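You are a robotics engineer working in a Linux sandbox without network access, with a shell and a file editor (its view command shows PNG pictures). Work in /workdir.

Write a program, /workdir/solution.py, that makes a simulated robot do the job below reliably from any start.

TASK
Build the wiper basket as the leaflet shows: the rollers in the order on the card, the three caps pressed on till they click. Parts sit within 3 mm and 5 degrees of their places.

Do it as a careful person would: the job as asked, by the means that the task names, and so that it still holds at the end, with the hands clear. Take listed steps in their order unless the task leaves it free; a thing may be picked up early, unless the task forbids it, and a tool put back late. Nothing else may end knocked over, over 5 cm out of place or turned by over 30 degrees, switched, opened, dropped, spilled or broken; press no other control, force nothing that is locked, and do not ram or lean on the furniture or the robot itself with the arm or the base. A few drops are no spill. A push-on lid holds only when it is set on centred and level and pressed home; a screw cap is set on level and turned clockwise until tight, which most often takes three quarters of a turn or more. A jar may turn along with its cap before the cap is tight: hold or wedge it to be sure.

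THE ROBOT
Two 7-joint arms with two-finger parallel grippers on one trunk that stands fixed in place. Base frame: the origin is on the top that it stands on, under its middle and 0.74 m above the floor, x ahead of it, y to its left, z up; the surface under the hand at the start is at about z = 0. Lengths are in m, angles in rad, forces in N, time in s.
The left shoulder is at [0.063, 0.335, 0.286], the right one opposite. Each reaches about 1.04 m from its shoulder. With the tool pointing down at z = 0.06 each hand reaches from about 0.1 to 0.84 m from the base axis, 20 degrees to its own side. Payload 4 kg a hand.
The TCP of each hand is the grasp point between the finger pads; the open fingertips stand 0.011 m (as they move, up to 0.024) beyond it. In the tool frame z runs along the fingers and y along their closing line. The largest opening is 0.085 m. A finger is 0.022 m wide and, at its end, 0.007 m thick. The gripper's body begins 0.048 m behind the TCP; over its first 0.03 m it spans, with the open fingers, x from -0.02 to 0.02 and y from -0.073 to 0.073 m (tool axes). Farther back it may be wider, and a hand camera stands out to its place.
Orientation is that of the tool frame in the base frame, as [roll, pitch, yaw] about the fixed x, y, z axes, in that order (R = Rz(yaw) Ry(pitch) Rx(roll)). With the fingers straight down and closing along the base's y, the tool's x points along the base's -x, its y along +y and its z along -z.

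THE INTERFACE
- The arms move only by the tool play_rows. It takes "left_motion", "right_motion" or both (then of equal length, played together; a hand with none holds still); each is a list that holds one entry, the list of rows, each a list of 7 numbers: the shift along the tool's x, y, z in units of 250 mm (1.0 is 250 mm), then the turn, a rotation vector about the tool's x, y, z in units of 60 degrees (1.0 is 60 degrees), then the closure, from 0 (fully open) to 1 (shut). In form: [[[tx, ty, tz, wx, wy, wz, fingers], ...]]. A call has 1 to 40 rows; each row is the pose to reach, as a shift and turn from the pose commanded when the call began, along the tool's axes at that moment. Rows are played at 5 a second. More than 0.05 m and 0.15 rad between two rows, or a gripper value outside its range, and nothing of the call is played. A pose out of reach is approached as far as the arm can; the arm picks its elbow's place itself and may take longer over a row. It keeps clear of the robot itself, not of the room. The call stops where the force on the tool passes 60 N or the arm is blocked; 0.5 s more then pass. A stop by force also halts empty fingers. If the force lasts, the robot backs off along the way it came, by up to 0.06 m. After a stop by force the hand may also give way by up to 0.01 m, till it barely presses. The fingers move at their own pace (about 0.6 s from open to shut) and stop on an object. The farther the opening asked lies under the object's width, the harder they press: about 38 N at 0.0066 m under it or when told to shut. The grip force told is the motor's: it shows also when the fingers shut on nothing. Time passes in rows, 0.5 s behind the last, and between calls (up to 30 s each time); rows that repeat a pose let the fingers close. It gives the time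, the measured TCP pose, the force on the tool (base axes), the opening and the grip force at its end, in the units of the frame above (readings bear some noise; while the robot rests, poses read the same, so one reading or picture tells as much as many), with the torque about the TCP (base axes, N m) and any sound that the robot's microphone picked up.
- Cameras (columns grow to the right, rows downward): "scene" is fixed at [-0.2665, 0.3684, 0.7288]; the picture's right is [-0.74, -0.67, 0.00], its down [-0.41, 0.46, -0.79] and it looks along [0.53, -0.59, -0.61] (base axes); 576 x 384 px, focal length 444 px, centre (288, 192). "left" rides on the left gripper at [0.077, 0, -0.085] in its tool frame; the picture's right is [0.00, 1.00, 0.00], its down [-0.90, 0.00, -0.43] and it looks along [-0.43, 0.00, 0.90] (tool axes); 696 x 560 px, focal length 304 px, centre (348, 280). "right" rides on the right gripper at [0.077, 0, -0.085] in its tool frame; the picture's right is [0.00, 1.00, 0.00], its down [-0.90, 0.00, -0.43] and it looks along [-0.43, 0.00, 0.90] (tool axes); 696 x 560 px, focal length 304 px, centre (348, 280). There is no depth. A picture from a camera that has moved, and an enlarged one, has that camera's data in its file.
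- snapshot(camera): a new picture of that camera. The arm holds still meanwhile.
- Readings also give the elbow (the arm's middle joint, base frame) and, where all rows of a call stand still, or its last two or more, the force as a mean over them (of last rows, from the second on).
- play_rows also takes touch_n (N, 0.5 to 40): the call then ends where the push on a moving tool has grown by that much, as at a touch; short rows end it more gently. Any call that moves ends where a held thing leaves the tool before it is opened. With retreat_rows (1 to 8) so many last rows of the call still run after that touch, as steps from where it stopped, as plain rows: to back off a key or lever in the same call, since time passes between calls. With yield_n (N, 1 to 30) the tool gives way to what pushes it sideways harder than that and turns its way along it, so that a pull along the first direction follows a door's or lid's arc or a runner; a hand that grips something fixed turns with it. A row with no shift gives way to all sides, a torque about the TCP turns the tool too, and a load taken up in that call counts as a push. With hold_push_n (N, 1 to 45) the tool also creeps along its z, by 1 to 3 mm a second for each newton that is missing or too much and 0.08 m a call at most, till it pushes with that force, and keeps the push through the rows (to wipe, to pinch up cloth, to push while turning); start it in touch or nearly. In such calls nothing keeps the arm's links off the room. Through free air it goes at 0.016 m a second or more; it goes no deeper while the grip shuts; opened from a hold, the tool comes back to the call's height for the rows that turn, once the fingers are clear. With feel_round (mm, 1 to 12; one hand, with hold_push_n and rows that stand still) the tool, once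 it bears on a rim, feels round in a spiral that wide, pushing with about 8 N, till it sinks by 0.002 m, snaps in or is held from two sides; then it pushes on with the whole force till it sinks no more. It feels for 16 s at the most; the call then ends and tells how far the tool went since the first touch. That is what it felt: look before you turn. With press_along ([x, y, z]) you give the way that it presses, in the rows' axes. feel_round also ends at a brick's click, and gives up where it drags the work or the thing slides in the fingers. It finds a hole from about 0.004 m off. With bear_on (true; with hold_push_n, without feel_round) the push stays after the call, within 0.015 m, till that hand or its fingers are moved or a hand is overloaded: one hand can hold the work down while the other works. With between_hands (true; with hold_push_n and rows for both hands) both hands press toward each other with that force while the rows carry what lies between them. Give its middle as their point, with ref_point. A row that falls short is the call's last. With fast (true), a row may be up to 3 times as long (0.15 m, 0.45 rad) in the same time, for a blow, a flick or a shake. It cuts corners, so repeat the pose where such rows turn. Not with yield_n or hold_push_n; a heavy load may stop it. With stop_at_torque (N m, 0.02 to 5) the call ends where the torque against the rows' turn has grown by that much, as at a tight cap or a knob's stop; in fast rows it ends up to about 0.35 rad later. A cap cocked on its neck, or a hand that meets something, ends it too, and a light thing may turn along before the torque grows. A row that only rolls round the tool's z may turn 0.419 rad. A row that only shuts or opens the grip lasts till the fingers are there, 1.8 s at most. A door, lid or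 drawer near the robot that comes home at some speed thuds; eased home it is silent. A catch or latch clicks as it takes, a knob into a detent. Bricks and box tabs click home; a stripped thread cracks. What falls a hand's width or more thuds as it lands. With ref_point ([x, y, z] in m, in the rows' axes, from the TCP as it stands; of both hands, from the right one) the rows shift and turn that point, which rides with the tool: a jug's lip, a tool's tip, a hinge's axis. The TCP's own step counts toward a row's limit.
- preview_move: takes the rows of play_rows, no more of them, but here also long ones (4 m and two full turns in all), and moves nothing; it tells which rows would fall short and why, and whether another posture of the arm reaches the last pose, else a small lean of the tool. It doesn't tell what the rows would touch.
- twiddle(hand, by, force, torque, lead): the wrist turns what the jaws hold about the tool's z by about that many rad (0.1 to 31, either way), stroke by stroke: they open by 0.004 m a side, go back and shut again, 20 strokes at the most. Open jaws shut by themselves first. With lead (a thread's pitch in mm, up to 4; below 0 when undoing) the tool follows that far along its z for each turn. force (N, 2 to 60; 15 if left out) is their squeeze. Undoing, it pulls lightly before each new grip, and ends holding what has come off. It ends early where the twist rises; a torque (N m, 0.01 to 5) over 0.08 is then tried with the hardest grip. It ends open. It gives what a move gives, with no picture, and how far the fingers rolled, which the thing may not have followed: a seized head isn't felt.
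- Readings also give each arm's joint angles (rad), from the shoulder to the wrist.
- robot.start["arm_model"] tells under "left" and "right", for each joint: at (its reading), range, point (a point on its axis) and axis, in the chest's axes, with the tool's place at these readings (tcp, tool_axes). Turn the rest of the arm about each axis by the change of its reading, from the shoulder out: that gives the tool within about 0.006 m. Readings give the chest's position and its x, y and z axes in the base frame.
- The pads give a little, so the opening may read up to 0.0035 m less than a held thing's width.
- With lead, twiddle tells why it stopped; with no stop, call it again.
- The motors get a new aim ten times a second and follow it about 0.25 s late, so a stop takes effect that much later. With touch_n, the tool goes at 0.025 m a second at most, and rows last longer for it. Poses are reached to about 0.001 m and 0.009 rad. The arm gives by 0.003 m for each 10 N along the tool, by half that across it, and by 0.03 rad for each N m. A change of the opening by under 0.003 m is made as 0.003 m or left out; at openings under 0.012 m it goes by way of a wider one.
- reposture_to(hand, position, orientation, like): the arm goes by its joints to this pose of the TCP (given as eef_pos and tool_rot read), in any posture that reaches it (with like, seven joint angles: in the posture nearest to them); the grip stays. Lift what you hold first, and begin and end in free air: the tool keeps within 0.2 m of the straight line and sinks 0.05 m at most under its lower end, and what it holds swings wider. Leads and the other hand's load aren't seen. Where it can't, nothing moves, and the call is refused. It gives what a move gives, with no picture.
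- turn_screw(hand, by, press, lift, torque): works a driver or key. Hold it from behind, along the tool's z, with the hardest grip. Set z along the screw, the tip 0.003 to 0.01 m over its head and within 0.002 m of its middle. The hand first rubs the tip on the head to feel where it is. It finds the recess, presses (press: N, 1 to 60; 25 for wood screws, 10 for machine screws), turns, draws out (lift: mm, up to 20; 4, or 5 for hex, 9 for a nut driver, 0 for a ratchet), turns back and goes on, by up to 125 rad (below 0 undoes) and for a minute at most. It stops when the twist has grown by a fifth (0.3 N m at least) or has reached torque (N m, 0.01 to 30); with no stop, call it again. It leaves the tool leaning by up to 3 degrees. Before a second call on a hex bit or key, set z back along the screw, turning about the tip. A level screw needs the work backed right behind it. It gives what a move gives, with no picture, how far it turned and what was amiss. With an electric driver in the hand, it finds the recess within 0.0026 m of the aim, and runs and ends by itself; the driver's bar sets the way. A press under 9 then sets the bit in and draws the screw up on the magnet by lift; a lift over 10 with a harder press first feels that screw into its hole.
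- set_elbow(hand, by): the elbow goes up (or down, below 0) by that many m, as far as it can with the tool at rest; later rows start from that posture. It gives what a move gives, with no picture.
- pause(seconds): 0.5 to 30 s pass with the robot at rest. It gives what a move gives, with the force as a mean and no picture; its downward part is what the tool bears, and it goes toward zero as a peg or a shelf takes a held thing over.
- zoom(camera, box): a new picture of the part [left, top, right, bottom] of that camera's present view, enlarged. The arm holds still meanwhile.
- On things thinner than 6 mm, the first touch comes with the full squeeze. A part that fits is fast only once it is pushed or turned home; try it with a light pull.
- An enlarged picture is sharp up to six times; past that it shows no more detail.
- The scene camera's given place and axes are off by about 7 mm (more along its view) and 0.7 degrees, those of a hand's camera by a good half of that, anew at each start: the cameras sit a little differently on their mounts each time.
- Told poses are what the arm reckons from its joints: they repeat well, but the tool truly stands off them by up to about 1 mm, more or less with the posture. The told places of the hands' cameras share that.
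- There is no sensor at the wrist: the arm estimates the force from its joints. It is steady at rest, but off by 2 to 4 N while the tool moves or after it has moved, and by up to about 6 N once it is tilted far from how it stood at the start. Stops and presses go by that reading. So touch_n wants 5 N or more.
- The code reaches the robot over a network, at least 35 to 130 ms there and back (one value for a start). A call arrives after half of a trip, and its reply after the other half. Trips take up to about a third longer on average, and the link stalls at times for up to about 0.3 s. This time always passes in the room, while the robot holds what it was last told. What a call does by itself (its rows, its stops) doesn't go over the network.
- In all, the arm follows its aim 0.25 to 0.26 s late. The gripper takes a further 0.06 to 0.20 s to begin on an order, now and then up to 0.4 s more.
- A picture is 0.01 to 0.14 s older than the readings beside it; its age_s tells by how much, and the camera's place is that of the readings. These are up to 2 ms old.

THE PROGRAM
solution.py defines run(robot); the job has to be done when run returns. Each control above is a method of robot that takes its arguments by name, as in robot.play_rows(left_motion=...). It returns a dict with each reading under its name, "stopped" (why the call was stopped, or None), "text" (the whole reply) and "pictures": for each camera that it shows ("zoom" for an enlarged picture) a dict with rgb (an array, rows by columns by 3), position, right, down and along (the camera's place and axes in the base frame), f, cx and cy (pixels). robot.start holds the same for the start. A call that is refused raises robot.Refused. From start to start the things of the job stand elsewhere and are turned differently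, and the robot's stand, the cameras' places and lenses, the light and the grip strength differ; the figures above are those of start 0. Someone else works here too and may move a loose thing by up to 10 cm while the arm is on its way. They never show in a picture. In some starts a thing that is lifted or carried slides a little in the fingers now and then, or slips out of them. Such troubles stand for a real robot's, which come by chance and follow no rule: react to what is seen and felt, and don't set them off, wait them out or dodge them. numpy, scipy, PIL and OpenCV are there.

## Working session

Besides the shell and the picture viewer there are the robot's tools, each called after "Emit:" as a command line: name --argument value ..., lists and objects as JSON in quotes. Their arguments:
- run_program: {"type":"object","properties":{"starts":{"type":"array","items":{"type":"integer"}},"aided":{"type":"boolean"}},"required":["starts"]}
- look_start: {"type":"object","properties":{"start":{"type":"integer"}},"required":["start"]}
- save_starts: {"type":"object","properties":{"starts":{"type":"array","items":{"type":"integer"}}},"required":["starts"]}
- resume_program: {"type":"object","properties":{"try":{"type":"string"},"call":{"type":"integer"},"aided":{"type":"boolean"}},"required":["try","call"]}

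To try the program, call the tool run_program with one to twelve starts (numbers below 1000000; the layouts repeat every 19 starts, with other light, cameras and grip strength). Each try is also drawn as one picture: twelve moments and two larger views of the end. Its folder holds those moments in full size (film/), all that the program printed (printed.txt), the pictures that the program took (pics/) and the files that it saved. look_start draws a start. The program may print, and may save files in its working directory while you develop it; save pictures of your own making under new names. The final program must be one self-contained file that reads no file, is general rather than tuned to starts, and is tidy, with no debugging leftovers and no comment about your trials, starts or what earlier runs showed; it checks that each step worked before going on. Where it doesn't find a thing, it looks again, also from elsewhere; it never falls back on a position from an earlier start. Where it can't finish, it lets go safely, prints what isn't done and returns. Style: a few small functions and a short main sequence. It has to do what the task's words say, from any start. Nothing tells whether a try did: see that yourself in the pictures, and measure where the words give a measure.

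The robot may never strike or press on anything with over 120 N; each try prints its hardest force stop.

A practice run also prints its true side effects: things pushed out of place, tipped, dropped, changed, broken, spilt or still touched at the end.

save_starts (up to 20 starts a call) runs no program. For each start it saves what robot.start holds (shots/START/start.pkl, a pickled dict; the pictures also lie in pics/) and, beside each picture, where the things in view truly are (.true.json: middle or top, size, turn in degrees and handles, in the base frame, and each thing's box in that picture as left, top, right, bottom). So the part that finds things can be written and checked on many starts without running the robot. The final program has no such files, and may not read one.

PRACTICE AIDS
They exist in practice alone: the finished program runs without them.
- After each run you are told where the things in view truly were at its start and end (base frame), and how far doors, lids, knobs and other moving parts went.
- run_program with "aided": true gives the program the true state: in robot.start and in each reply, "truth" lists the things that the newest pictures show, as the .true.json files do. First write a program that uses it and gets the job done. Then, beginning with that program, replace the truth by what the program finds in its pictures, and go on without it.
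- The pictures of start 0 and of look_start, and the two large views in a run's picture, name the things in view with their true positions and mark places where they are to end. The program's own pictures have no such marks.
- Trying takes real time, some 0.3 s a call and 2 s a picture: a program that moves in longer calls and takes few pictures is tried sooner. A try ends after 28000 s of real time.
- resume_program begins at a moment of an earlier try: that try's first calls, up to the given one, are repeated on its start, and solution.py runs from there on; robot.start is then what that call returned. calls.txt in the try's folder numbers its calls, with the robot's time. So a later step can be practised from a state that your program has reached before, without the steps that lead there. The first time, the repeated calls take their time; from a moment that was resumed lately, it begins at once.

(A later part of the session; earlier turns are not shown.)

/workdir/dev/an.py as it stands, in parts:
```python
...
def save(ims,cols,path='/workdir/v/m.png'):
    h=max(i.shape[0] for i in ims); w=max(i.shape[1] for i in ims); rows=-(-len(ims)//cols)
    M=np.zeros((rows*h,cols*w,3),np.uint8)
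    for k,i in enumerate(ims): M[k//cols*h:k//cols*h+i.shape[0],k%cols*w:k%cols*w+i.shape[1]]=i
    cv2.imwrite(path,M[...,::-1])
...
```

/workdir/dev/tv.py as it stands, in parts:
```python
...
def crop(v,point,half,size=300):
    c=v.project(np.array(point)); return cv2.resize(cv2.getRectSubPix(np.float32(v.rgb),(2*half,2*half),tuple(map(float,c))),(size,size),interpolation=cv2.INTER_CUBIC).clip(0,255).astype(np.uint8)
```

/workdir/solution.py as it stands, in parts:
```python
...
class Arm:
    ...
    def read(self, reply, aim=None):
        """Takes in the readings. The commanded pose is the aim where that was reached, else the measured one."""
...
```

```bash
cd /workdir/dev && sed -n 760,1200p ../solution.py
```

```text
        raise Trouble('the base could not be measured')
    return sights


def calibrate(arm, bench, sights):
    """Settles the base's pose and the camera's true mounting, so that all sights agree."""
    def adopt(x):
        arm.correction, bench.base = pose(x[:3], x[3:6]), spun(x[6], [*x[7:], 0])
        for view in bench.views + [view for view, _ in sights]:
            view.camera = view.told @ arm.correction

    def misfit(x):
        adopt(x)
        return np.ravel([view.project(carry(bench.base, BASE.outline[:, 0])) - pixels for view, pixels in sights])

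    guess = np.r_[np.zeros(6), yaw_of(bench.base), place(bench.base)[:2]]
    adopt(least_squares(misfit, guess, loss='soft_l1', f_scale=0.3, x_scale=0.001).x)


def find_rods(arm, bench):
    """The poses of the red, the yellow and the green rod."""
    sights = sight_base(arm, bench)
    calibrate(arm, bench, sights)
    dots = carry(bench.base, polar(0.066, THIRDS, 0.0135))
    order = dot_order(np.median([view.colours(dots) for view, _ in sights], 0))
    return [bench.base @ pose(polar(ROD_CIRCLE, THIRDS[k])) for k in order]


def card_in(view):
    """The card's pose, found from its yellow dot."""
    red, green, blue = cv2.split(blurred(view.rgb, 1))
    _, _, sizes, middles = cv2.connectedComponentsWithStats((np.minimum(red, green) - blue > 60).astype(np.uint8))
    spots = view.at_height(middles[1:][sizes[1:, cv2.CC_STAT_AREA] > 30], SHEET[2, 3]) * [1, 1, 0]
    for spot in spots[:20]:
        turns = spun(radians(np.arange(-60, 61, 2)), spot)
        poses = (turns[:, None] @ pose(np.outer(COLUMNS, [0, 1, 0]))).reshape(-1, 4, 4)
        matches = view.match(CARD, poses)
        if matches.max() > 0.3:
            card, match = view.fit(CARD, poses[matches.argmax()], 0.003, 0.006, 0.03, 0.02)
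            if match > 0.5:
                return card


def read_card(arm, bench):
    """The rollers from the bottom up for the red, the yellow and the green rod."""
    card = next((card for view in bench.views[::-1] if (card := card_in(view)) is not None), None)
    heights = np.array([0, 0.039, 0.098, 0.139, 0.199])
    cells = carry(SHEET, np.stack(np.broadcast_arrays(heights, COLUMNS[:, None], 0), -1))
    for aside in (-0.25, 0.0, 0.25, -0.5, 0.5):
        target = place(bench.base) + [0.25, aside, 0.1] if card is None else place(card @ pose([0.06, aside / 5, 0.1]))
        view = look(arm, bench, target, 40, 0.35, radians(np.arange(-45, 46, 15)))
        if (card := card_in(view)) is None or view.shows(carry(card, cells)).min() < 1:
            continue
        colours = view.colours(carry(card, cells))
        tiers = colours[dot_order(colours[:, 0]), 1:].mean(2).reshape(3, 2, 2)
        if (tiers.min(2) < 0.6 * tiers.max(2)).all():
            bench.sheets = min(carry(card, np.array([[-0.016, 0.1, 0], [-0.016, -0.1, 0]]))[:, 0])
            return np.where(tiers < tiers.mean(2, keepdims=True), BLACK, WHITE).reshape(3, 4)
    raise Trouble('the card could not be read')


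def shows_seated(view, kind, seat):
    if kind is CAP:
        return np.median(view.colours(carry(seat, polar(0.002, AROUND, 0.008))) @ BLUE) > 30
    outline, least = (kind.rounds[0], 0.31) if kind.details is None else (kind.outline, 0.45)
    return view.fit(outline, seat, 0.0005)[1] > least


def is_seated(arm, bench, kind, seat):
    """Whether a part is on its seat. The views are aslant, since from above the part below would pass for it."""
    for lean in (50, -5):
        with suppress(Trouble):
            look(arm, bench, place(seat), lean, 0.32)
            if shows_seated(arm.close_up(place(seat), 0.08), kind, seat):
                return True
    return False


def survey(arm, bench, target, wanted=None, yaws=AROUND):
    """Looks down on a place and takes note of what lies there. A wanted kind is looked for fallen over, too."""
    with suppress(Trouble):
        bench.views.append(look(arm, bench, target, 13, 0.42 if wanted else 0.46, yaws))
        bench.notice(bench.views[-1], place(bench.views[-1].camera), 0.3, UPRIGHT)
        if wanted:
            view = arm.close_up(target, 0.14)
            view.hide(carry(bench.base, polar(0.057, AROUND, np.array([[FIRST_SEAT], [ROD_TOP]]))))
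            bench.notice(view, target, 0.17, UPRIGHT + wanted.fallen)


def candidates(arm, bench, kind):
    """Loose parts of that kind, the likeliest first. The table is searched while no likely one is known."""
    def rank(part):
        return bench.doubts(part), part.kind is not kind, part.gap(bench.base)

    def likeliest(most_doubts):
        known = [part for part in bench.loose if part.kind in (kind, *kind.fallen) and bench.doubts(part) < most_doubts]
        return min(known, key=rank, default=None)

    for tile in TILES:
        while part := likeliest(3):
            yield part
        survey(arm, bench, place(bench.base) + tile, kind)
    while part := likeliest(6):
        yield part
    raise Trouble(f'no further {kind.name} is to be found')


# ---------------------------------------------------------------- handling

def confirm(arm, part, close):
    """Measures a loose part anew from above."""
    kind, unsure = part.kind, 0.0015 if close else 0.003
    view = arm.close_up(place(part.pose), 0.08)
    part.pose, part.match = view.fit(kind.outline, part.pose, unsure, depth=0.003 * (kind in (RING, SPIDER)),
                                     yaw=0.04 * (kind.details is not None))
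    if not (part.match > (0.3 if kind.rims else 0.2) if close else looks_right(view, part)):
        raise Trouble(f'the {kind.name} is not where it was')


def pick(arm, bench, part):
    """Takes hold of a loose part."""
    kind = part.kind
    tools, widths, tolls, _ = map(np.array, zip(*kind.grasps))
    gapes = widths + (0.006 if kind is RING else 0.011)
    arm.grip(FULL_OPENING, wait=False)
    index = go_above(arm, bench, part.pose @ tools, gapes, part.pose, tolls)
    confirm(arm, part, close=False)
    arm.grip(gapes[index], wait=False)
    arm.move(lifted(part.pose @ tools[index]))
    confirm(arm, part, close=True)
    goal = part.pose @ tools[index]
    if arm.play(raised(goal, 0.05), goal, touch_n=10):
        if norm(place(arm.tool) - place(goal)) > 0.008:
            raise Trouble(f'something is in the way of the {kind.name}')
        arm.move(raised(arm.tool, 0.001))
    arm.grip(0)
    if not -0.0035 < arm.opening - widths[index] < (0.0025 if kind.rims else 0.007):
        arm.grip(gapes[index])
        raise Trouble(f'the fingers missed the {kind.name}')
    arm.held, arm.grasp = Part(kind, inv(arm.tool) @ part.pose), kind.grasps[index]


def set_down(arm, bench):
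    """Sets the held part on a bare spot where it is easy to take again, tumbled if the grasp serves for that."""
    tool, gape = TUMBLED if arm.grasp.tumbles else inv(arm.held.pose), arm.grasp.width + 0.016
    spots = place(bench.base) + [(x, y, 0) for x in np.arange(-0.2, 0.1, 0.04) for y in np.arange(-0.4, 0.41, 0.04)]
    patch = np.concatenate([polar(radius, AROUND, 0.003) for radius in (0.015, 0.035, 0.055)])
    crowding = bench.hazard(spots[:, None] + patch) + 3 * norm(spots - place(arm.tool), axis=1)
    seats = spun(AROUND[::2], spots[np.argsort(crowding)[:20], None]).reshape(-1, 4, 4)
    tolls = np.repeat(np.sort(crowding)[:20], 12) + assess(arm, bench, seats @ SLANTED, 0.035)[0].clip(0, 30)
    goal = seats[go_above(arm, bench, seats @ tool, gape, tolls=tolls)] @ tool
    arm.move(lifted(goal))
    arm.play(raised(goal, -0.008), touch_n=8)
    arm.grip(gape)


def aim(arm, bench, entry):
    """Hovers beside the rods and sees both them and the held part. Returns the entry as measured."""
    held, kind = arm.held, arm.held.kind
    goal = raised(entry, 0.012) @ inv(held.pose)
    back = goal[:3, 0] * [1, 1, 0]
    arm.move(pose(-0.025 * back / norm(back)) @ goal)
    view, turned, guess = arm.view(), kind.details is not None, arm.tool @ held.pose
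    outline = np.concatenate(kind.gripped or [kind.outline])
    unsure = np.array([0.001, 0.002, 0.02 * turned, 0.02 * (kind is not CAP)])
    firm, slid = (view.fit(outline, guess, *(scale * unsure), rounds=25) for scale in (1, 4))
    found, match = slid if slid[1] > firm[1] + 0.1 or norm(place(firm[0]) - place(guess)) > 0.005 else firm
    base = view.fit(np.concatenate([BASE.outline, ROD_TIPS, ROD_TIPS]), bench.base, 0.0006)[0]
    if match < 0.35:
        raise Trouble(f'the {kind.name} sits badly in the fingers')
    held.pose = inv(arm.tool) @ found
    return base @ inv(bench.base) @ entry


def lower(arm, entry, seat, short):
    """Threads the held part on and lowers it to that much short of its seat. Returns whether it was felt to land."""
    held, landed = arm.held, seat[2, 3] + short + min(0.008, 0.4 * (ROD_TOP - seat[2, 3]))
    lowest = raised(entry, seat[2, 3] - ROD_TOP + (short or -0.006)) @ inv(held.pose)

    def stuck():
        return arm.held and (arm.tool @ held.pose)[2, 3] > landed

    arm.move(raised(entry, 0.004) @ inv(held.pose))
    touched = arm.play(lowest, touch_n=12)
    if stuck():
        arm.push(10, feel_round=3)
        touched = arm.held and arm.play(pose((place(arm.tool) - place(lowest)) * [1, 1, 0]) @ lowest, touch_n=15)
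    if stuck():
        raise Trouble(f'the {held.kind.name} did not go down to its seat')
    return bool(touched and arm.held)


def put(arm, bench, seat):
    """Carries the held part to its seat and lets go. Returns whether it was felt to land."""
    held, gape = arm.held, arm.grasp.width + 0.008
    seats = seat @ spun(AROUND if held.kind.details is None else THIRDS)
    short = 0.058 - (seat @ inv(held.pose) @ pose([0, 0, PINCH]))[2, 3]    # lower down the rod would meet the camera
    short *= short > 0.004
    arm.rise()
    seat = seats[go_above(arm, bench, raised(seats, short) @ inv(held.pose), gape, seat)]
    entry = aim(arm, bench, raised(seat, ROD_TOP - seat[2, 3]))
    felt = lower(arm, entry, seat, short)
    arm.grip(gape)
    arm.rise()
    return felt


def take(arm, bench, part):
    """Picks a part up, and keeps the books of the loose ones."""
    try:
        pick(arm, bench, part)
    except Trouble:
        bench.refuted.append(part)
        raise
    finally:
        bench.loose.remove(part)


def find_again(arm, bench, kind, seat, spot):
    """Looks for a part whose last known place is that spot. Returns whether it is on its seat."""
    with suppress(Trouble):
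        arm.rise()
    arm.grip(FULL_OPENING, wait=False)
    if norm(spot - place(bench.base)) < 0.08 and is_seated(arm, bench, kind, seat):
        return True
    survey(arm, bench, spot, kind)
    return False


def mount(arm, bench, kind, seat):
    """Brings one part to its seat. One that lay on its side or will not go on is set down and taken anew."""
    arm.heard, tries, parts = '', 0, candidates(arm, bench, kind)
    for _ in range(24):
        part = None if arm.held else next(parts)
        try:
            if part:
                take(arm, bench, part)
            tries = 1 if part else tries + 1
            if arm.held.kind is not kind or tries > 2:
                set_down(arm, bench)
            elif put(arm, bench, seat):
                return
        except Trouble as trouble:
            if str(trouble) != SLIPPED:
                bench.failed.append(bench.chosen)
        spot = place(part.pose if part in bench.refuted else arm.tool @ pose([0, 0, PINCH])) * [1, 1, 0]
        if not arm.held and find_again(arm, bench, kind, seat, spot):
            return
    raise Trouble(f'the next {kind.name} could not be put in place')


def press(arm, bench, seat):
    """Presses a cap home with the closed fingertips, harder and harder until it clicks."""
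    goals = raised(seat, CAP.height) @ spun(AROUND, [0, 0, 0.0245 - PINCH]) @ leaning(0)
    arm.grip(0, wait=False)
    goal = goals[go_above(arm, bench, goals, 0.0, seat)]
    arm.move(raised(goal, 0.01))
    arm.play(raised(goal, -0.006), touch_n=6)
    for force in (30, 45, 45):
        arm.push(force)
        if 'snap' in arm.heard:
            break
    else:
        arm.play(*(raised(goal, -depth) for depth in np.arange(0.002, 0.017, 0.002)))    # the arm gives: about 55 N
    arm.rise()
    return 'snap' in arm.heard


# ---------------------------------------------------------------- the job

def steps(rods, order, base):
    """The parts and their seats, in the leaflet's order."""
    def tier(first, foot):
        for level in (0, 1):
            for rod, rollers in zip(rods, order):
                yield rollers[first + level], raised(rod, foot + level * rollers[first].height)

    return [*tier(0, FIRST_SEAT), (RING, raised(base, 0.080)), *tier(2, 0.086), (SPIDER, raised(base, 0.146)),
            *((CAP, raised(rod, 0.152)) for rod in rods)]


def build(arm, bench):
    rods = find_rods(arm, bench)
    for aside in (0.27, 0, -0.3):
        survey(arm, bench, place(bench.base) + [-0.08, aside, 0], yaws=radians(np.arange(-30, 31, 15)))
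    order = read_card(arm, bench)
    for kind, seat in steps(rods, order, bench.base):
        mount(arm, bench, kind, seat)
        bench.built.append(Part(kind, seat))
        if kind is CAP and not press(arm, bench, seat):
            print('Not done: a cap is on its rod but was not heard to click.')


def run(robot):
    arms, bench = [Arm(robot, side) for side in ('left', 'right')], Bench()
    try:
        bench.base = find_base(arms, bench)
        arms.sort(key=lambda arm: norm(arm.chain.foot - place(bench.base)))
        arms[1].park()
        build(arms[0], bench)
    except (Trouble, robot.Refused) as trouble:
        print(f'Not done: {trouble}. Only the first {len(bench.built)} of the 17 parts are on the base.')
    with suppress(Trouble, robot.Refused):
        if arms[0].held:
            set_down(arms[0], bench)
        arms[0].park()
```

```bash
cd /workdir && cp solution.py dev/final_023.py && python3 -m pyflakes solution.py 2>&1 | head; python3 - <<'E'
import ast,re
s=open('/workdir/solution.py').read()
t=ast.parse(s)
names=set()
for n in ast.walk(t):
    if isinstance(n,(ast.FunctionDef,ast.ClassDef)): names.add(n.name)
    if isinstance(n,ast.Name) and isinstance(n.ctx,ast.Store): names.add(n.id)
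    if isinstance(n,ast.alias): names.add(n.asname or n.name)
    if isinstance(n,ast.arg): names.add(n.arg)
print([n for n in names if len(re.findall(r'\b'+re.escape(n)+r'\b',s))<2])
E
```

```text
python3.13: No module named pyflakes
['run']
```

Emit:
run_program --starts '[240,241,242,243,244,245,246,247,248,249,250,251]'

```text
start 240: the program ran to its end; ended at 733 s after 410 calls; force stops 0; side effects: none; picture: runs/023_start240/film.png
truly, at the start (base frame, m): short black roller middle [0.219, -0.258, 0.014], turned -97.0 degrees; long white roller middle [0.241, 0.227, 0.024], turned -127.0 degrees; long white roller middle [0.204, 0.184, 0.024], turned -127.0 degrees; short black roller middle [0.208, -0.314, 0.014], turned -97.0 degrees; long white roller middle [0.172, 0.135, 0.024], turned -127.0 degrees; short black roller middle [0.204, -0.372, 0.014], turned -97.0 degrees; long white roller middle [0.283, 0.194, 0.024], turned -127.0 degrees; short black roller middle [0.272, -0.266, 0.014], turned -97.0 degrees; short black roller middle [0.268, -0.325, 0.014], turned -97.0 degrees; long white roller middle [0.251, 0.145, 0.024], turned -127.0 degrees; long white roller middle [0.215, 0.102, 0.024], turned -127.0 degrees; short black roller middle [0.258, -0.38, 0.014], turned -97.0 degrees; middle ring middle [0.446, 0.159, 0.015], turned -86.0 degrees; drive spider middle [0.413, -0.249, 0.014], turned -72.0 degrees; blue retaining cap middle [0.455, -0.362, 0.009], turned -1.0 degrees; blue retaining cap middle [0.367, -0.398, 0.009], turned 26.0 degrees
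truly, at the end (base frame, m): short black roller middle [0.405, -0.07, 0.07], turned -110.0 degrees; long white roller middle [0.405, -0.069, 0.106], turned -154.0 degrees; long white roller middle [0.338, -0.032, 0.106], turned 69.0 degrees; short black roller middle [0.338, -0.108, 0.096], turned -142.0 degrees; long white roller middle [0.337, -0.031, 0.06], turned 72.0 degrees; long white roller middle [0.338, -0.109, 0.04], turned -113.0 degrees; short black roller middle [0.337, -0.03, 0.03], turned -7.0 degrees; short black roller middle [0.337, -0.109, 0.07], turned 172.0 degrees; long white roller middle [0.337, -0.109, 0.126], turned 142.0 degrees; long white roller middle [0.406, -0.07, 0.04], turned -140.0 degrees; short black roller middle [0.338, -0.03, 0.136], turned -52.0 degrees; middle ring middle [0.36, -0.07, 0.083], turned 150.0 degrees; drive spider middle [0.372, -0.07, 0.16], turned -90.0 degrees; blue retaining cap middle [0.405, -0.07, 0.162], turned 74.0 degrees; blue retaining cap middle [0.337, -0.109, 0.162], turned 24.0 degrees; blue retaining cap middle [0.337, -0.031, 0.162], turned -28.0 degrees

start 241: the program ran to its end; ended at 636 s after 359 calls; force stops 0; side effects: none; picture: runs/023_start241/film.png
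truly, at the start (base frame, m): short black roller middle [0.265, -0.261, 0.014], turned -102.0 degrees; long white roller middle [0.131, 0.113, 0.024], turned -56.0 degrees; long white roller middle [0.159, 0.064, 0.024], turned -56.0 degrees; short black roller middle [0.25, -0.315, 0.014], turned -102.0 degrees; long white roller middle [0.195, 0.018, 0.024], turned -56.0 degrees; short black roller middle [0.241, -0.373, 0.014], turned -102.0 degrees; long white roller middle [0.176, 0.142, 0.024], turned -56.0 degrees; short black roller middle [0.318, -0.274, 0.014], turned -102.0 degrees; short black roller middle [0.309, -0.332, 0.014], turned -102.0 degrees; long white roller middle [0.212, 0.096, 0.024], turned -56.0 degrees; long white roller middle [0.241, 0.048, 0.024], turned -56.0 degrees; short black roller middle [0.294, -0.386, 0.014], turned -102.0 degrees; middle ring middle [0.447, 0.131, 0.015], turned -76.0 degrees; drive spider middle [0.435, -0.229, 0.014], turned -81.0 degrees; blue retaining cap middle [0.466, -0.346, 0.009], turned 18.0 degrees; blue retaining cap middle [0.456, -0.422, 0.009], turned -129.0 degrees
truly, at the end (base frame, m): short black roller middle [0.405, -0.07, 0.07], turned -71.0 degrees; long white roller middle [0.338, -0.109, 0.126], turned -117.0 degrees; short black roller middle [0.338, -0.108, 0.096], turned -132.0 degrees; long white roller middle [0.337, -0.109, 0.04], turned -55.0 degrees; short black roller middle [0.406, -0.07, 0.136], turned -73.0 degrees; long white roller middle [0.406, -0.07, 0.106], turned -101.0 degrees; short black roller middle [0.337, -0.031, 0.03], turned -34.0 degrees; short black roller middle [0.337, -0.11, 0.07], turned 167.0 degrees; long white roller middle [0.406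, -0.07, 0.04], turned -101.0 degrees; short black roller middle [0.338, -0.031, 0.136], turned -102.0 degrees; middle ring middle [0.36, -0.07, 0.083], turned -90.0 degrees; drive spider middle [0.372, -0.07, 0.16], turned -90.0 degrees; blue retaining cap middle [0.337, -0.031, 0.162], turned 48.0 degrees; blue retaining cap middle [0.405, -0.07, 0.162], turned -54.0 degrees; blue retaining cap middle [0.337, -0.109, 0.162], turned -130.0 degrees; steel drip cup middle [0.25, -0.585, 0.031], turned -90.0 degrees

start 242: the program ran to its end; ended at 661 s after 382 calls; force stops 0; side effects: none; picture: runs/023_start242/film.png
truly, at the start (base frame, m): short black roller middle [0.204, 0.071, 0.014], turned -90.0 degrees; long white roller middle [0.266, 0.523, 0.024], turned -96.0 degrees; long white roller middle [0.256, 0.468, 0.024], turned -96.0 degrees; short black roller middle [0.2, 0.015, 0.014], turned -90.0 degrees; long white roller middle [0.253, 0.409, 0.024], turned -96.0 degrees; short black roller middle [0.204, -0.044, 0.014], turned -90.0 degrees; long white roller middle [0.32, 0.516, 0.024], turned -96.0 degrees; short black roller middle [0.258, 0.07, 0.014], turned -90.0 degrees; short black roller middle [0.262, 0.011, 0.014], turned -90.0 degrees; long white roller middle [0.317, 0.457, 0.024], turned -96.0 degrees; long white roller middle [0.307, 0.402, 0.024], turned -96.0 degrees; short black roller middle [0.258, -0.045, 0.014], turned -90.0 degrees; middle ring middle [0.449, 0.471, 0.015], turned -79.0 degrees; drive spider middle [0.405, -0.007, 0.014], turned -115.0 degrees; blue retaining cap middle [0.307, -0.126, 0.009], turned 53.0 degrees; blue retaining cap middle [0.378, -0.146, 0.009], turned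 12.0 degrees
truly, at the end (base frame, m): short black roller middle [0.405, 0.23, 0.07], turned -47.0 degrees; long white roller middle [0.337, 0.191, 0.126], turned -126.0 degrees; long white roller middle [0.337, 0.269, 0.106], turned -111.0 degrees; short black roller middle [0.338, 0.191, 0.096], turned -152.0 degrees; long white roller middle [0.337, 0.191, 0.04], turned -144.0 degrees; short black roller middle [0.405, 0.23, 0.136], turned -15.0 degrees; long white roller middle [0.405, 0.23, 0.106], turned -98.0 degrees; short black roller middle [0.337, 0.269, 0.03], turned -72.0 degrees; short black roller middle [0.338, 0.191, 0.07], turned 147.0 degrees; long white roller middle [0.337, 0.269, 0.06], turned -36.0 degrees; long white roller middle [0.405, 0.23, 0.04], turned -127.0 degrees; short black roller middle [0.337, 0.269, 0.136], turned -30.0 degrees; middle ring middle [0.36, 0.229, 0.083], turned 150.0 degrees; drive spider middle [0.371, 0.23, 0.16], turned -90.0 degrees; blue retaining cap middle [0.337, 0.269, 0.162], turned 128.0 degrees; blue retaining cap middle [0.405, 0.23, 0.162], turned -33.0 degrees

start 243: the program ran to its end; ended at 668 s after 372 calls; force stops 0; side effects: none; picture: runs/023_start243/film.png
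truly, at the start (base frame, m): short black roller middle [0.192, 0.065, 0.014], turned -74.0 degrees; long white roller middle [0.231, 0.479, 0.024], turned -79.0 degrees; long white roller middle [0.238, 0.423, 0.024], turned -79.0 degrees; short black roller middle [0.204, 0.01, 0.014], turned -74.0 degrees; long white roller middle [0.252, 0.366, 0.024], turned -79.0 degrees; short black roller middle [0.225, -0.045, 0.014], turned -74.0 degrees; long white roller middle [0.284, 0.488, 0.024], turned -79.0 degrees; short black roller middle [0.244, 0.08, 0.014], turned -74.0 degrees; short black roller middle [0.264, 0.024, 0.014], turned -74.0 degrees; long white roller middle [0.299, 0.431, 0.024], turned -79.0 degrees; long white roller middle [0.306, 0.375, 0.024], turned -79.0 degrees; short black roller middle [0.277, -0.03, 0.014], turned -74.0 degrees; middle ring middle [0.441, 0.474, 0.015], turned -91.0 degrees; drive spider middle [0.445, 0.081, 0.014], turned 78.0 degrees; blue retaining cap middle [0.207, 0.234, 0.009], turned 6.0 degrees; blue retaining cap middle [0.232, -0.169, 0.009], turned 136.0 degrees
truly, at the end (base frame, m): long white roller middle [0.337, 0.191, 0.126], turned -93.0 degrees; long white roller middle [0.337, 0.269, 0.106], turned -95.0 degrees; short black roller middle [0.338, 0.191, 0.096], turned -118.0 degrees; long white roller middle [0.338, 0.191, 0.04], turned 133.0 degrees; short black roller middle [0.405, 0.23, 0.136], turned 2.0 degrees; long white roller middle [0.404, 0.23, 0.106], turned -78.0 degrees; short black roller middle [0.337, 0.27, 0.03], turned -37.0 degrees; long white roller middle [0.337, 0.269, 0.06], turned -20.0 degrees; long white roller middle [0.405, 0.23, 0.04], turned -19.0 degrees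; short black roller middle [0.337, 0.269, 0.136], turned -13.0 degrees; middle ring middle [0.36, 0.23, 0.083], turned 150.0 degrees; drive spider middle [0.355, 0.239, 0.16], turned 30.0 degrees; blue retaining cap middle [0.337, 0.269, 0.162], turned 20.0 degrees; blue retaining cap middle [0.337, 0.191, 0.162], turned -179.0 degrees; blue retaining cap middle [0.405, 0.23, 0.162], turned 132.0 degrees

start 244: the program ran to its end; ended at 682 s after 389 calls; force stops 0; side effects: none; picture: runs/023_start244/film.png
truly, at the start (base frame, m): short black roller middle [0.177, 0.195, 0.014], turned -90.0 degrees; long white roller middle [0.265, 0.606, 0.024], turned -107.0 degrees; long white roller middle [0.245, 0.553, 0.024], turned -107.0 degrees; short black roller middle [0.173, 0.139, 0.014], turned -90.0 degrees; long white roller middle [0.231, 0.496, 0.024], turned -107.0 degrees; short black roller middle [0.176, 0.08, 0.014], turned -90.0 degrees; long white roller middle [0.316, 0.589, 0.024], turned -107.0 degrees; short black roller middle [0.231, 0.193, 0.014], turned -90.0 degrees; short black roller middle [0.234, 0.135, 0.014], turned -90.0 degrees; long white roller middle [0.303, 0.532, 0.024], turned -107.0 degrees; long white roller middle [0.283, 0.479, 0.024], turned -107.0 degrees; short black roller middle [0.23, 0.079, 0.014], turned -90.0 degrees; middle ring middle [0.448, 0.544, 0.015], turned -102.0 degrees; drive spider middle [0.445, 0.184, 0.014], turned -71.0 degrees; blue retaining cap middle [0.382, 0.02, 0.009], turned 119.0 degrees; blue retaining cap middle [0.305, 0.043, 0.009], turned -123.0 degrees
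truly, at the end (base frame, m): long white roller middle [0.337, 0.291, 0.126], turned 163.0 degrees; long white roller middle [0.338, 0.369, 0.106], turned -101.0 degrees; short black roller middle [0.337, 0.292, 0.096], turned -76.0 degrees; long white roller middle [0.337, 0.291, 0.04], turned 118.0 degrees; short black roller middle [0.405, 0.33, 0.136], turned -76.0 degrees; long white roller middle [0.405, 0.33, 0.106], turned -106.0 degrees; short black roller middle [0.337, 0.291, 0.07], turned -90.0 degrees; short black roller middle [0.337, 0.369, 0.136], turned -60.0 degrees; middle ring middle [0.36, 0.33, 0.083], turned 150.0 degrees; drive spider middle [0.372, 0.33, 0.16], turned -90.0 degrees; blue retaining cap middle [0.405, 0.33, 0.162], turned 149.0 degrees; blue retaining cap middle [0.337, 0.369, 0.162], turned -79.0 degrees; blue retaining cap middle [0.337, 0.291, 0.162], turned 136.0 degrees

start 245: the program ran to its end; ended at 660 s after 373 calls; force stops 0; side effects: none; picture: runs/023_start245/film.png
truly, at the start (base frame, m): short black roller middle [0.281, 0.263, 0.014], turned -90.0 degrees; long white roller middle [0.276, 0.747, 0.024], turned -90.0 degrees; long white roller middle [0.272, 0.691, 0.024], turned -90.0 degrees; short black roller middle [0.277, 0.207, 0.014], turned -90.0 degrees; long white roller middle [0.276, 0.632, 0.024], turned -90.0 degrees; short black roller middle [0.281, 0.148, 0.014], turned -90.0 degrees; long white roller middle [0.33, 0.746, 0.024], turned -90.0 degrees; short black roller middle [0.335, 0.262, 0.014], turned -90.0 degrees; short black roller middle [0.339, 0.203, 0.014], turned -90.0 degrees; long white roller middle [0.334, 0.688, 0.024], turned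 -90.0 degrees; long white roller middle [0.331, 0.632, 0.024], turned -90.0 degrees; short black roller middle [0.335, 0.147, 0.014], turned -90.0 degrees; middle ring middle [0.452, 0.664, 0.015], turned -99.0 degrees; drive spider middle [0.455, 0.254, 0.014], turned -91.0 degrees; blue retaining cap middle [0.439, 0.161, 0.009], turned 121.0 degrees; blue retaining cap middle [0.138, 0.158, 0.009], turned -68.0 degrees
truly, at the end (base frame, m): short black roller middle [0.406, 0.43, 0.07], turned -45.0 degrees; long white roller middle [0.337, 0.391, 0.126], turned -134.0 degrees; long white roller middle [0.338, 0.469, 0.106], turned -135.0 degrees; short black roller middle [0.406, 0.43, 0.136], turned -60.0 degrees; long white roller middle [0.405, 0.43, 0.106], turned -179.0 degrees; short black roller middle [0.337, 0.469, 0.03], turned -44.0 degrees; long white roller middle [0.338, 0.469, 0.06], turned 30.0 degrees; long white roller middle [0.405, 0.429, 0.04], turned -104.0 degrees; short black roller middle [0.337, 0.469, 0.136], turned -75.0 degrees; middle ring middle [0.36, 0.43, 0.083], turned 150.0 degrees; drive spider middle [0.372, 0.43, 0.16], turned -90.0 degrees; blue retaining cap middle [0.405, 0.43, 0.162], turned -149.0 degrees; blue retaining cap middle [0.337, 0.391, 0.162], turned -83.0 degrees; blue retaining cap middle [0.337, 0.469, 0.162], turned -68.0 degrees; roller tray middle [0.303, 0.69, 0.006], turned -90.0 degrees

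start 246: the program ran to its end; ended at 675 s after 367 calls; force stops 0; side effects: none; picture: runs/023_start246/film.png
truly, at the start (base frame, m): long white roller middle [0.206, 0.115, 0.024], turned -129.0 degrees; long white roller middle [0.168, 0.074, 0.024], turned -129.0 degrees; short black roller middle [0.166, -0.336, 0.014], turned -87.0 degrees; long white roller middle [0.134, 0.026, 0.024], turned -129.0 degrees; short black roller middle [0.173, -0.394, 0.014], turned -87.0 degrees; long white roller middle [0.247, 0.08, 0.024], turned -129.0 degrees; short black roller middle [0.222, -0.278, 0.014], turned -87.0 degrees; short black roller middle [0.228, -0.336, 0.014], turned -87.0 degrees; long white roller middle [0.213, 0.033, 0.024], turned -129.0 degrees; long white roller middle [0.175, -0.009, 0.024], turned -129.0 degrees; short black roller middle [0.228, -0.392, 0.014], turned -87.0 degrees; middle ring middle [0.382, 0.116, 0.015], turned -96.0 degrees; drive spider middle [0.393, -0.347, 0.014], turned -72.0 degrees; blue retaining cap middle [0.258, -0.52, 0.009], turned -130.0 degrees; blue retaining cap middle [0.393, -0.544, 0.009], turned -170.0 degrees; blue retaining cap middle [0.313, -0.441, 0.009], turned -145.0 degrees
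truly, at the end (base frame, m): long white roller middle [0.354, -0.12, 0.106], turned 142.0 degrees; short black roller middle [0.355, -0.12, 0.136], turned -44.0 degrees; long white roller middle [0.287, -0.082, 0.06], turned -23.0 degrees; short black roller middle [0.287, -0.159, 0.07], turned -149.0 degrees; short black roller middle [0.288, -0.081, 0.136], turned -26.0 degrees; middle ring middle [0.31, -0.12, 0.083], turned 150.0 degrees; drive spider middle [0.322, -0.12, 0.16], turned -90.0 degrees; blue retaining cap middle [0.355, -0.12, 0.162], turned -25.0 degrees; blue retaining cap middle [0.287, -0.159, 0.162], turned 174.0 degrees; blue retaining cap middle [0.287, -0.081, 0.162], turned -144.0 degrees; steel drip cup middle [0.2, -0.635, 0.031], turned -90.0 degrees; purple drop counter middle [0.26, -0.635, 0.028], turned -90.0 degrees; square post middle [0.32, -0.635, 0.062], turned -90.0 degrees; parts holder middle [0.26, -0.635, 0.013], turned -180.0 degrees; silver turntable middle [0.265, -0.765, 0.018], turned -90.0 degrees

start 247: the program ran to its end; ended at 652 s after 377 calls; force stops 0; side effects: none; picture: runs/023_start247/film.png
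truly, at the start (base frame, m): short black roller middle [0.177, -0.286, 0.014], turned -90.0 degrees; long white roller middle [0.236, 0.189, 0.024], turned -121.0 degrees; long white roller middle [0.203, 0.143, 0.024], turned -121.0 degrees; short black roller middle [0.173, -0.342, 0.014], turned -90.0 degrees; long white roller middle [0.177, 0.091, 0.024], turned -121.0 degrees; short black roller middle [0.177, -0.401, 0.014], turned -90.0 degrees; long white roller middle [0.281, 0.16, 0.024], turned -121.0 degrees; short black roller middle [0.231, -0.287, 0.014], turned -90.0 degrees; short black roller middle [0.235, -0.346, 0.014], turned -90.0 degrees; long white roller middle [0.254, 0.108, 0.024], turned -121.0 degrees; long white roller middle [0.223, 0.062, 0.024], turned -121.0 degrees; short black roller middle [0.232, -0.401, 0.014], turned -90.0 degrees; middle ring middle [0.41, 0.065, 0.015], turned -90.0 degrees; drive spider middle [0.406, -0.201, 0.014], turned 1.0 degrees; blue retaining cap middle [0.186, -0.21, 0.009], turned -67.0 degrees; blue retaining cap middle [0.401, -0.501, 0.009], turned 0.0 degrees
truly, at the end (base frame, m): short black roller middle [0.287, -0.081, 0.03], turned -33.0 degrees; long white roller middle [0.287, -0.158, 0.126], turned -153.0 degrees; long white roller middle [0.355, -0.121, 0.106], turned 75.0 degrees; short black roller middle [0.288, -0.158, 0.096], turned -76.0 degrees; long white roller middle [0.288, -0.082, 0.06], turned 63.0 degrees; short black roller middle [0.356, -0.12, 0.136], turned -45.0 degrees; long white roller middle [0.288, -0.081, 0.106], turned 44.0 degrees; short black roller middle [0.287, -0.159, 0.07], turned -89.0 degrees; long white roller middle [0.287, -0.159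, 0.04], turned -136.0 degrees; long white roller middle [0.356, -0.12, 0.04], turned -151.0 degrees; short black roller middle [0.287, -0.081, 0.136], turned -19.0 degrees; middle ring middle [0.31, -0.12, 0.083], turned 150.0 degrees; drive spider middle [0.304, -0.11, 0.16], turned 30.0 degrees; blue retaining cap middle [0.287, -0.081, 0.162], turned -53.0 degrees; blue retaining cap middle [0.287, -0.159, 0.162], turned -16.0 degrees; blue retaining cap middle [0.355, -0.12, 0.162], turned 1.0 degrees

start 248: the program ran to its end; ended at 841 s after 449 calls; force stops 0; side effects: none; picture: runs/023_start248/film.png
truly, at the start (base frame, m): short black roller middle [0.181, -0.26, 0.014], turned -80.0 degrees; long white roller middle [0.176, 0.236, 0.024], turned -72.0 degrees; long white roller middle [0.189, 0.182, 0.024], turned -72.0 degrees; short black roller middle [0.187, -0.316, 0.014], turned -80.0 degrees; long white roller middle [0.211, 0.127, 0.024], turned -72.0 degrees; short black roller middle [0.201, -0.373, 0.014], turned -80.0 degrees; long white roller middle [0.228, 0.252, 0.024], turned -72.0 degrees; short black roller middle [0.234, -0.252, 0.014], turned -80.0 degrees; short black roller middle [0.248, -0.309, 0.014], turned -80.0 degrees; long white roller middle [0.249, 0.197, 0.024], turned -72.0 degrees; long white roller middle [0.263, 0.143, 0.024], turned -72.0 degrees; short black roller middle [0.255, -0.364, 0.014], turned -80.0 degrees; middle ring middle [0.398, 0.172, 0.015], turned -86.0 degrees; drive spider middle [0.406, -0.258, 0.014], turned -84.0 degrees; blue retaining cap middle [0.151, -0.124, 0.009], turned 89.0 degrees; blue retaining cap middle [0.422, -0.14, 0.009], turned 74.0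 degrees
truly, at the end (base frame, m): long white roller middle [0.288, -0.109, 0.126], turned -102.0 degrees; long white roller middle [0.288, -0.032, 0.106], turned 138.0 degrees; long white roller middle [0.287, -0.11, 0.04], turned -74.0 degrees; long white roller middle [0.355, -0.07, 0.106], turned -88.0 degrees; long white roller middle [0.288, -0.031, 0.06], turned 92.0 degrees; long white roller middle [0.356, -0.07, 0.04], turned -97.0 degrees; short black roller middle [0.288, -0.031, 0.136], turned -36.0 degrees; middle ring middle [0.31, -0.07, 0.083], turned 150.0 degrees; drive spider middle [0.321, -0.07, 0.16], turned -90.0 degrees; blue retaining cap middle [0.287, -0.109, 0.162], turned 3.0 degrees; blue retaining cap middle [0.355, -0.07, 0.162], turned 149.0 degrees; blue retaining cap middle [0.287, -0.031, 0.162], turned 13.0 degrees; steel drip cup middle [0.2, -0.587, 0.031], turned -91.0 degrees; purple drop counter middle [0.26, -0.588, 0.028], turned -91.0 degrees; square post middle [0.32, -0.589, 0.062], turned -95.0 degrees; parts holder middle [0.26, -0.588, 0.013], turned 178.0 degrees

start 249: the program ran to its end; ended at 732 s after 402 calls; force stops 0; side effects: none; picture: runs/023_start249/film.png
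truly, at the start (base frame, m): short black roller middle [0.17, 0.239, 0.014], turned -95.0 degrees; long white roller middle [0.18, 0.651, 0.024], turned -83.0 degrees; long white roller middle [0.183, 0.595, 0.024], turned -83.0 degrees; short black roller middle [0.161, 0.183, 0.014], turned -95.0 degrees; long white roller middle [0.194, 0.537, 0.024], turned -83.0 degrees; short black roller middle [0.16, 0.124, 0.014], turned -95.0 degrees; long white roller middle [0.234, 0.657, 0.024], turned -83.0 degrees; short black roller middle [0.224, 0.232, 0.014], turned -95.0 degrees; short black roller middle [0.222, 0.174, 0.014], turned -95.0 degrees; long white roller middle [0.244, 0.599, 0.024], turned -83.0 degrees; long white roller middle [0.248, 0.543, 0.024], turned -83.0 degrees; short black roller middle [0.214, 0.118, 0.014], turned -95.0 degrees; middle ring middle [0.372, 0.585, 0.015], turned -81.0 degrees; drive spider middle [0.39, 0.152, 0.014], turned -77.0 degrees; blue retaining cap middle [0.335, 0.037, 0.009], turned 24.0 degrees; blue retaining cap middle [0.284, -0.025, 0.009], turned -110.0 degrees
truly, at the end (base frame, m): long white roller middle [0.288, 0.34, 0.126], turned -172.0 degrees; long white roller middle [0.288, 0.419, 0.106], turned -92.0 degrees; long white roller middle [0.288, 0.341, 0.04], turned 90.0 degrees; long white roller middle [0.355, 0.38, 0.106], turned -112.0 degrees; middle ring middle [0.31, 0.38, 0.083], turned -90.0 degrees; drive spider middle [0.304, 0.39, 0.16], turned 30.0 degrees; blue retaining cap middle [0.288, 0.341, 0.162], turned -94.0 degrees; roller tray middle [0.213, 0.597, 0.006], turned -83.0 degrees

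start 250: the program ran to its end; ended at 669 s after 385 calls; force stops 0; side effects: none; picture: runs/023_start250/film.png
truly, at the start (base frame, m): short black roller middle [0.237, -0.305, 0.014], turned -90.0 degrees; long white roller middle [0.154, 0.162, 0.024], turned -85.0 degrees; long white roller middle [0.155, 0.106, 0.024], turned -85.0 degrees; short black roller middle [0.233, -0.361, 0.014], turned -90.0 degrees; long white roller middle [0.164, 0.048, 0.024], turned -85.0 degrees; short black roller middle [0.237, -0.42, 0.014], turned -90.0 degrees; long white roller middle [0.208, 0.165, 0.024], turned -85.0 degrees; short black roller middle [0.291, -0.306, 0.014], turned -90.0 degrees; short black roller middle [0.294, -0.365, 0.014], turned -90.0 degrees; long white roller middle [0.217, 0.107, 0.024], turned -85.0 degrees; long white roller middle [0.218, 0.051, 0.024], turned -85.0 degrees; short black roller middle [0.291, -0.421, 0.014], turned -90.0 degrees; middle ring middle [0.381, 0.062, 0.015], turned -59.0 degrees; drive spider middle [0.411, -0.293, 0.014], turned -82.0 degrees; blue retaining cap middle [0.166, -0.135, 0.009], turned -79.0 degrees; blue retaining cap middle [0.44, -0.205, 0.009], turned 59.0 degrees
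truly, at the end (base frame, m): short black roller middle [0.356, -0.12, 0.07], turned -61.0 degrees; long white roller middle [0.287, -0.159, 0.126], turned -116.0 degrees; long white roller middle [0.288, -0.081, 0.106], turned 77.0 degrees; short black roller middle [0.287, -0.081, 0.03], turned -24.0 degrees; short black roller middle [0.287, -0.159, 0.07], turned -151.0 degrees; long white roller middle [0.288, -0.081, 0.06], turned 50.0 degrees; short black roller middle [0.287, -0.081, 0.136], turned -30.0 degrees; middle ring middle [0.31, -0.12, 0.083], turned 150.0 degrees; drive spider middle [0.321, -0.12, 0.16], turned -90.0 degrees; blue retaining cap middle [0.287, -0.081, 0.162], turned -50.0 degrees; blue retaining cap middle [0.355, -0.12, 0.162], turned 149.0 degrees; blue retaining cap middle [0.287, -0.159, 0.162], turned -125.0 degrees; steel drip cup middle [0.2, -0.635, 0.031], turned -90.0 degrees; purple drop counter middle [0.26, -0.635, 0.028], turned -90.0 degrees; square post middle [0.32, -0.635, 0.062], turned -90.0 degrees; parts holder middle [0.26, -0.635, 0.013], turned -180.0 degrees

start 251: the program ran to its end; ended at 662 s after 373 calls; force stops 0; side effects: none; picture: runs/023_start251/film.png
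truly, at the start (base frame, m): short black roller middle [0.229, -0.292, 0.014], turned -91.0 degrees; long white roller middle [0.179, 0.149, 0.024], turned -85.0 degrees; long white roller middle [0.179, 0.093, 0.024], turned -85.0 degrees; short black roller middle [0.224, -0.348, 0.014], turned -91.0 degrees; long white roller middle [0.188, 0.034, 0.024], turned -85.0 degrees; short black roller middle [0.227, -0.407, 0.014], turned -91.0 degrees; short black roller middle [0.283, -0.295, 0.014], turned -91.0 degrees; short black roller middle [0.286, -0.353, 0.014], turned -91.0 degrees; long white roller middle [0.241, 0.094, 0.024], turned -85.0 degrees; long white roller middle [0.243, 0.038, 0.024], turned -85.0 degrees; short black roller middle [0.281, -0.409, 0.014], turned -91.0 degrees; middle ring middle [0.383, 0.096, 0.015], turned -94.0 degrees; drive spider middle [0.395, -0.294, 0.014], turned -84.0 degrees; blue retaining cap middle [0.356, -0.523, 0.009], turned -32.0 degrees; blue retaining cap middle [0.521, -0.514, 0.009], turned -106.0 degrees; leaflet middle [0.562, 0.061, 0.133], turned -89.0 degrees
truly, at the end (base frame, m): long white roller middle [0.287, -0.159, 0.126], turned -130.0 degrees; long white roller middle [0.288, -0.082, 0.106], turned 79.0 degrees; short black roller middle [0.287, -0.159, 0.096], turned -78.0 degrees; long white roller middle [0.288, -0.159, 0.04], turned -116.0 degrees; short black roller middle [0.355, -0.121, 0.136], turned -61.0 degrees; long white roller middle [0.354, -0.12, 0.106], turned -115.0 degrees; short black roller middle [0.287, -0.08, 0.03], turned -32.0 degrees; long white roller middle [0.287, -0.08, 0.06], turned 50.0 degrees; long white roller middle [0.355, -0.121, 0.04],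 turned -131.0 degrees; short black roller middle [0.287, -0.081, 0.136], turned -48.0 degrees; middle ring middle [0.31, -0.12, 0.083], turned 150.0 degrees; drive spider middle [0.321, -0.12, 0.16], turned -90.0 degrees; blue retaining cap middle [0.287, -0.081, 0.162], turned 67.0 degrees; blue retaining cap middle [0.355, -0.12, 0.162], turned 42.0 degrees; blue retaining cap middle [0.287, -0.159, 0.162], turned 29.0 degrees; steel drip cup middle [0.2, -0.635, 0.031], turned -90.0 degrees
```

```bash
cd /workdir/runs && for d in 023_start*; do echo "== $d: $(cat $d/printed.txt | head -5 | tr '\n' ' ') snaps: $(grep -ci snap $d/calls.txt)"; done; ls 023_start249 023_start249/film; tail -5 023_start249/calls.txt; python3 -c "
from PIL import Image; print(Image.open('023_start249/film.png').size)"
```

```text
== 023_start240:  snaps: 31
== 023_start241:  snaps: 28
== 023_start242:  snaps: 31
== 023_start243:  snaps: 28
== 023_start244:  snaps: 30
== 023_start245:  snaps: 29
== 023_start246:  snaps: 28
== 023_start247:  snaps: 29
== 023_start248:  snaps: 39
== 023_start249:  snaps: 30
== 023_start250:  snaps: 29
== 023_start251:  snaps: 29
023_start249:
calls.txt
film
film.png
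pics
printed.txt
solution.py

023_start249/film:
00_0s.png
01_28s.png
02_68s.png
03_102s.png
04_135s.png
05_177s.png
06_244s.png
07_306s.png
08_380s.png
09_471s.png
10_624s.png
11_732s.png
398 724.5 s play_rows
399 725.7 s play_rows
400 726.5 s play_rows
401 729.6 s play_rows
402 732.0 s reposture_to
(1280, 1000)
```

View /workdir/runs/023_start249/film.png

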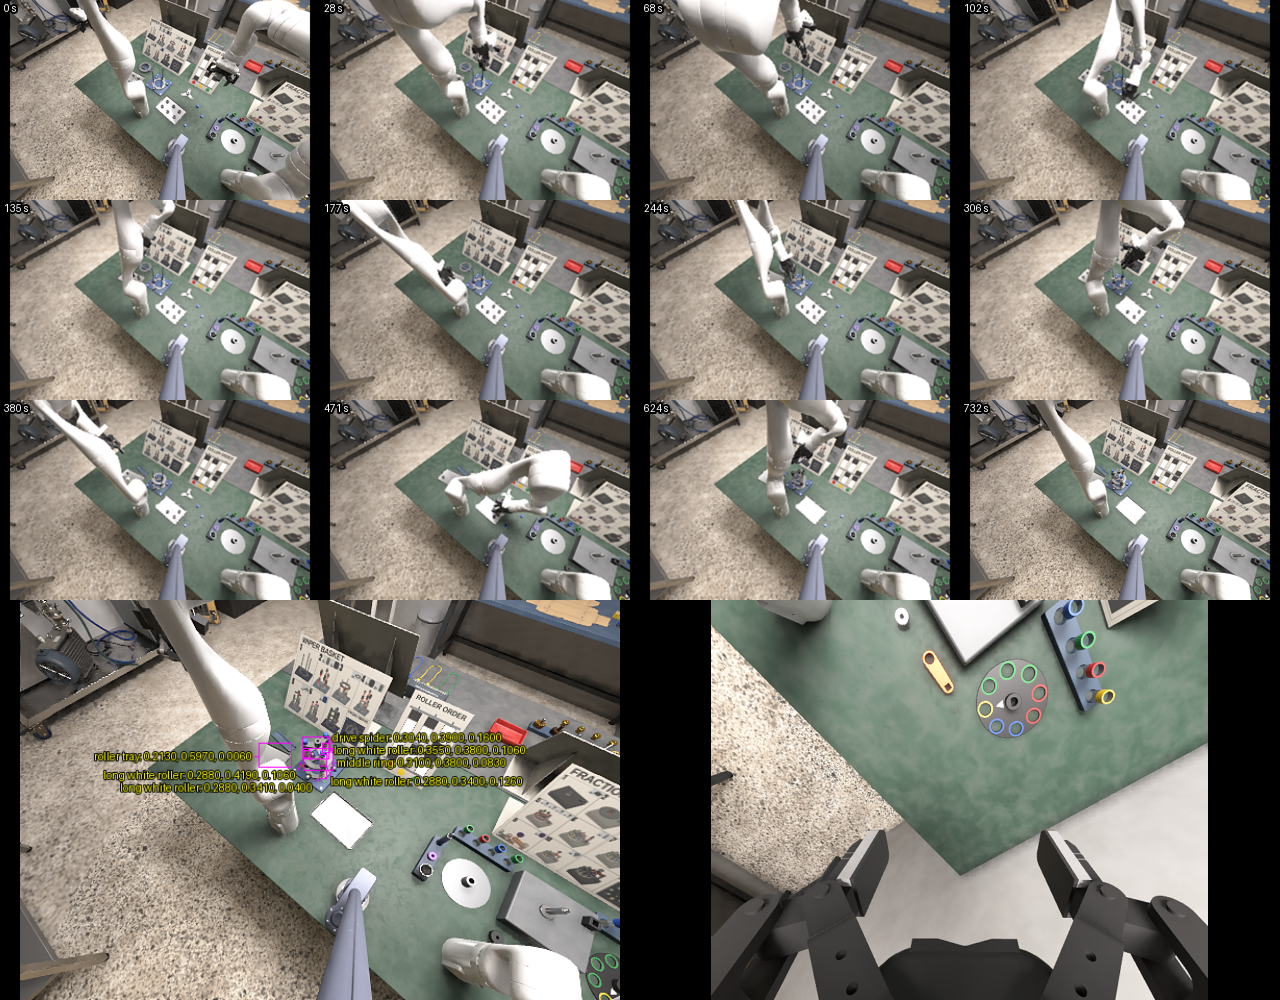

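```bash
cd /workdir/runs && ls 023_start249/pics | tail -8; cat > /workdir/dev/ends.py <<'E'
import sys,glob,json,numpy as np
from PIL import Image, ImageDraw
ds=sorted(glob.glob(f'/workdir/runs/{sys.argv[1]}_start*'))
W=320
M=Image.new('RGB',(W*4,int(W*.8)*((len(ds)+3)//4)))
for i,d in enumerate(ds):
    f=[f for f in sorted(glob.glob(d+'/pics/*.png')) if 'zoom' not in f and 'scene' not in f][-1]
    im=Image.open(f).convert('RGB').crop((148,150,548,470)).resize((W,int(W*.8)))
    ImageDraw.Draw(im).text((3,3),d[-3:],fill=(255,255,0))
    M.paste(im,(W*(i%4),int(W*.8)*(i//4)))
M.save('/workdir/v/m.png')
E
python3 /workdir/dev/ends.py 023
```

```text
406_left.json
406_left.png
422_zoom.json
422_zoom.png
424_zoom.json
424_zoom.png
432_left.json
432_left.png
```

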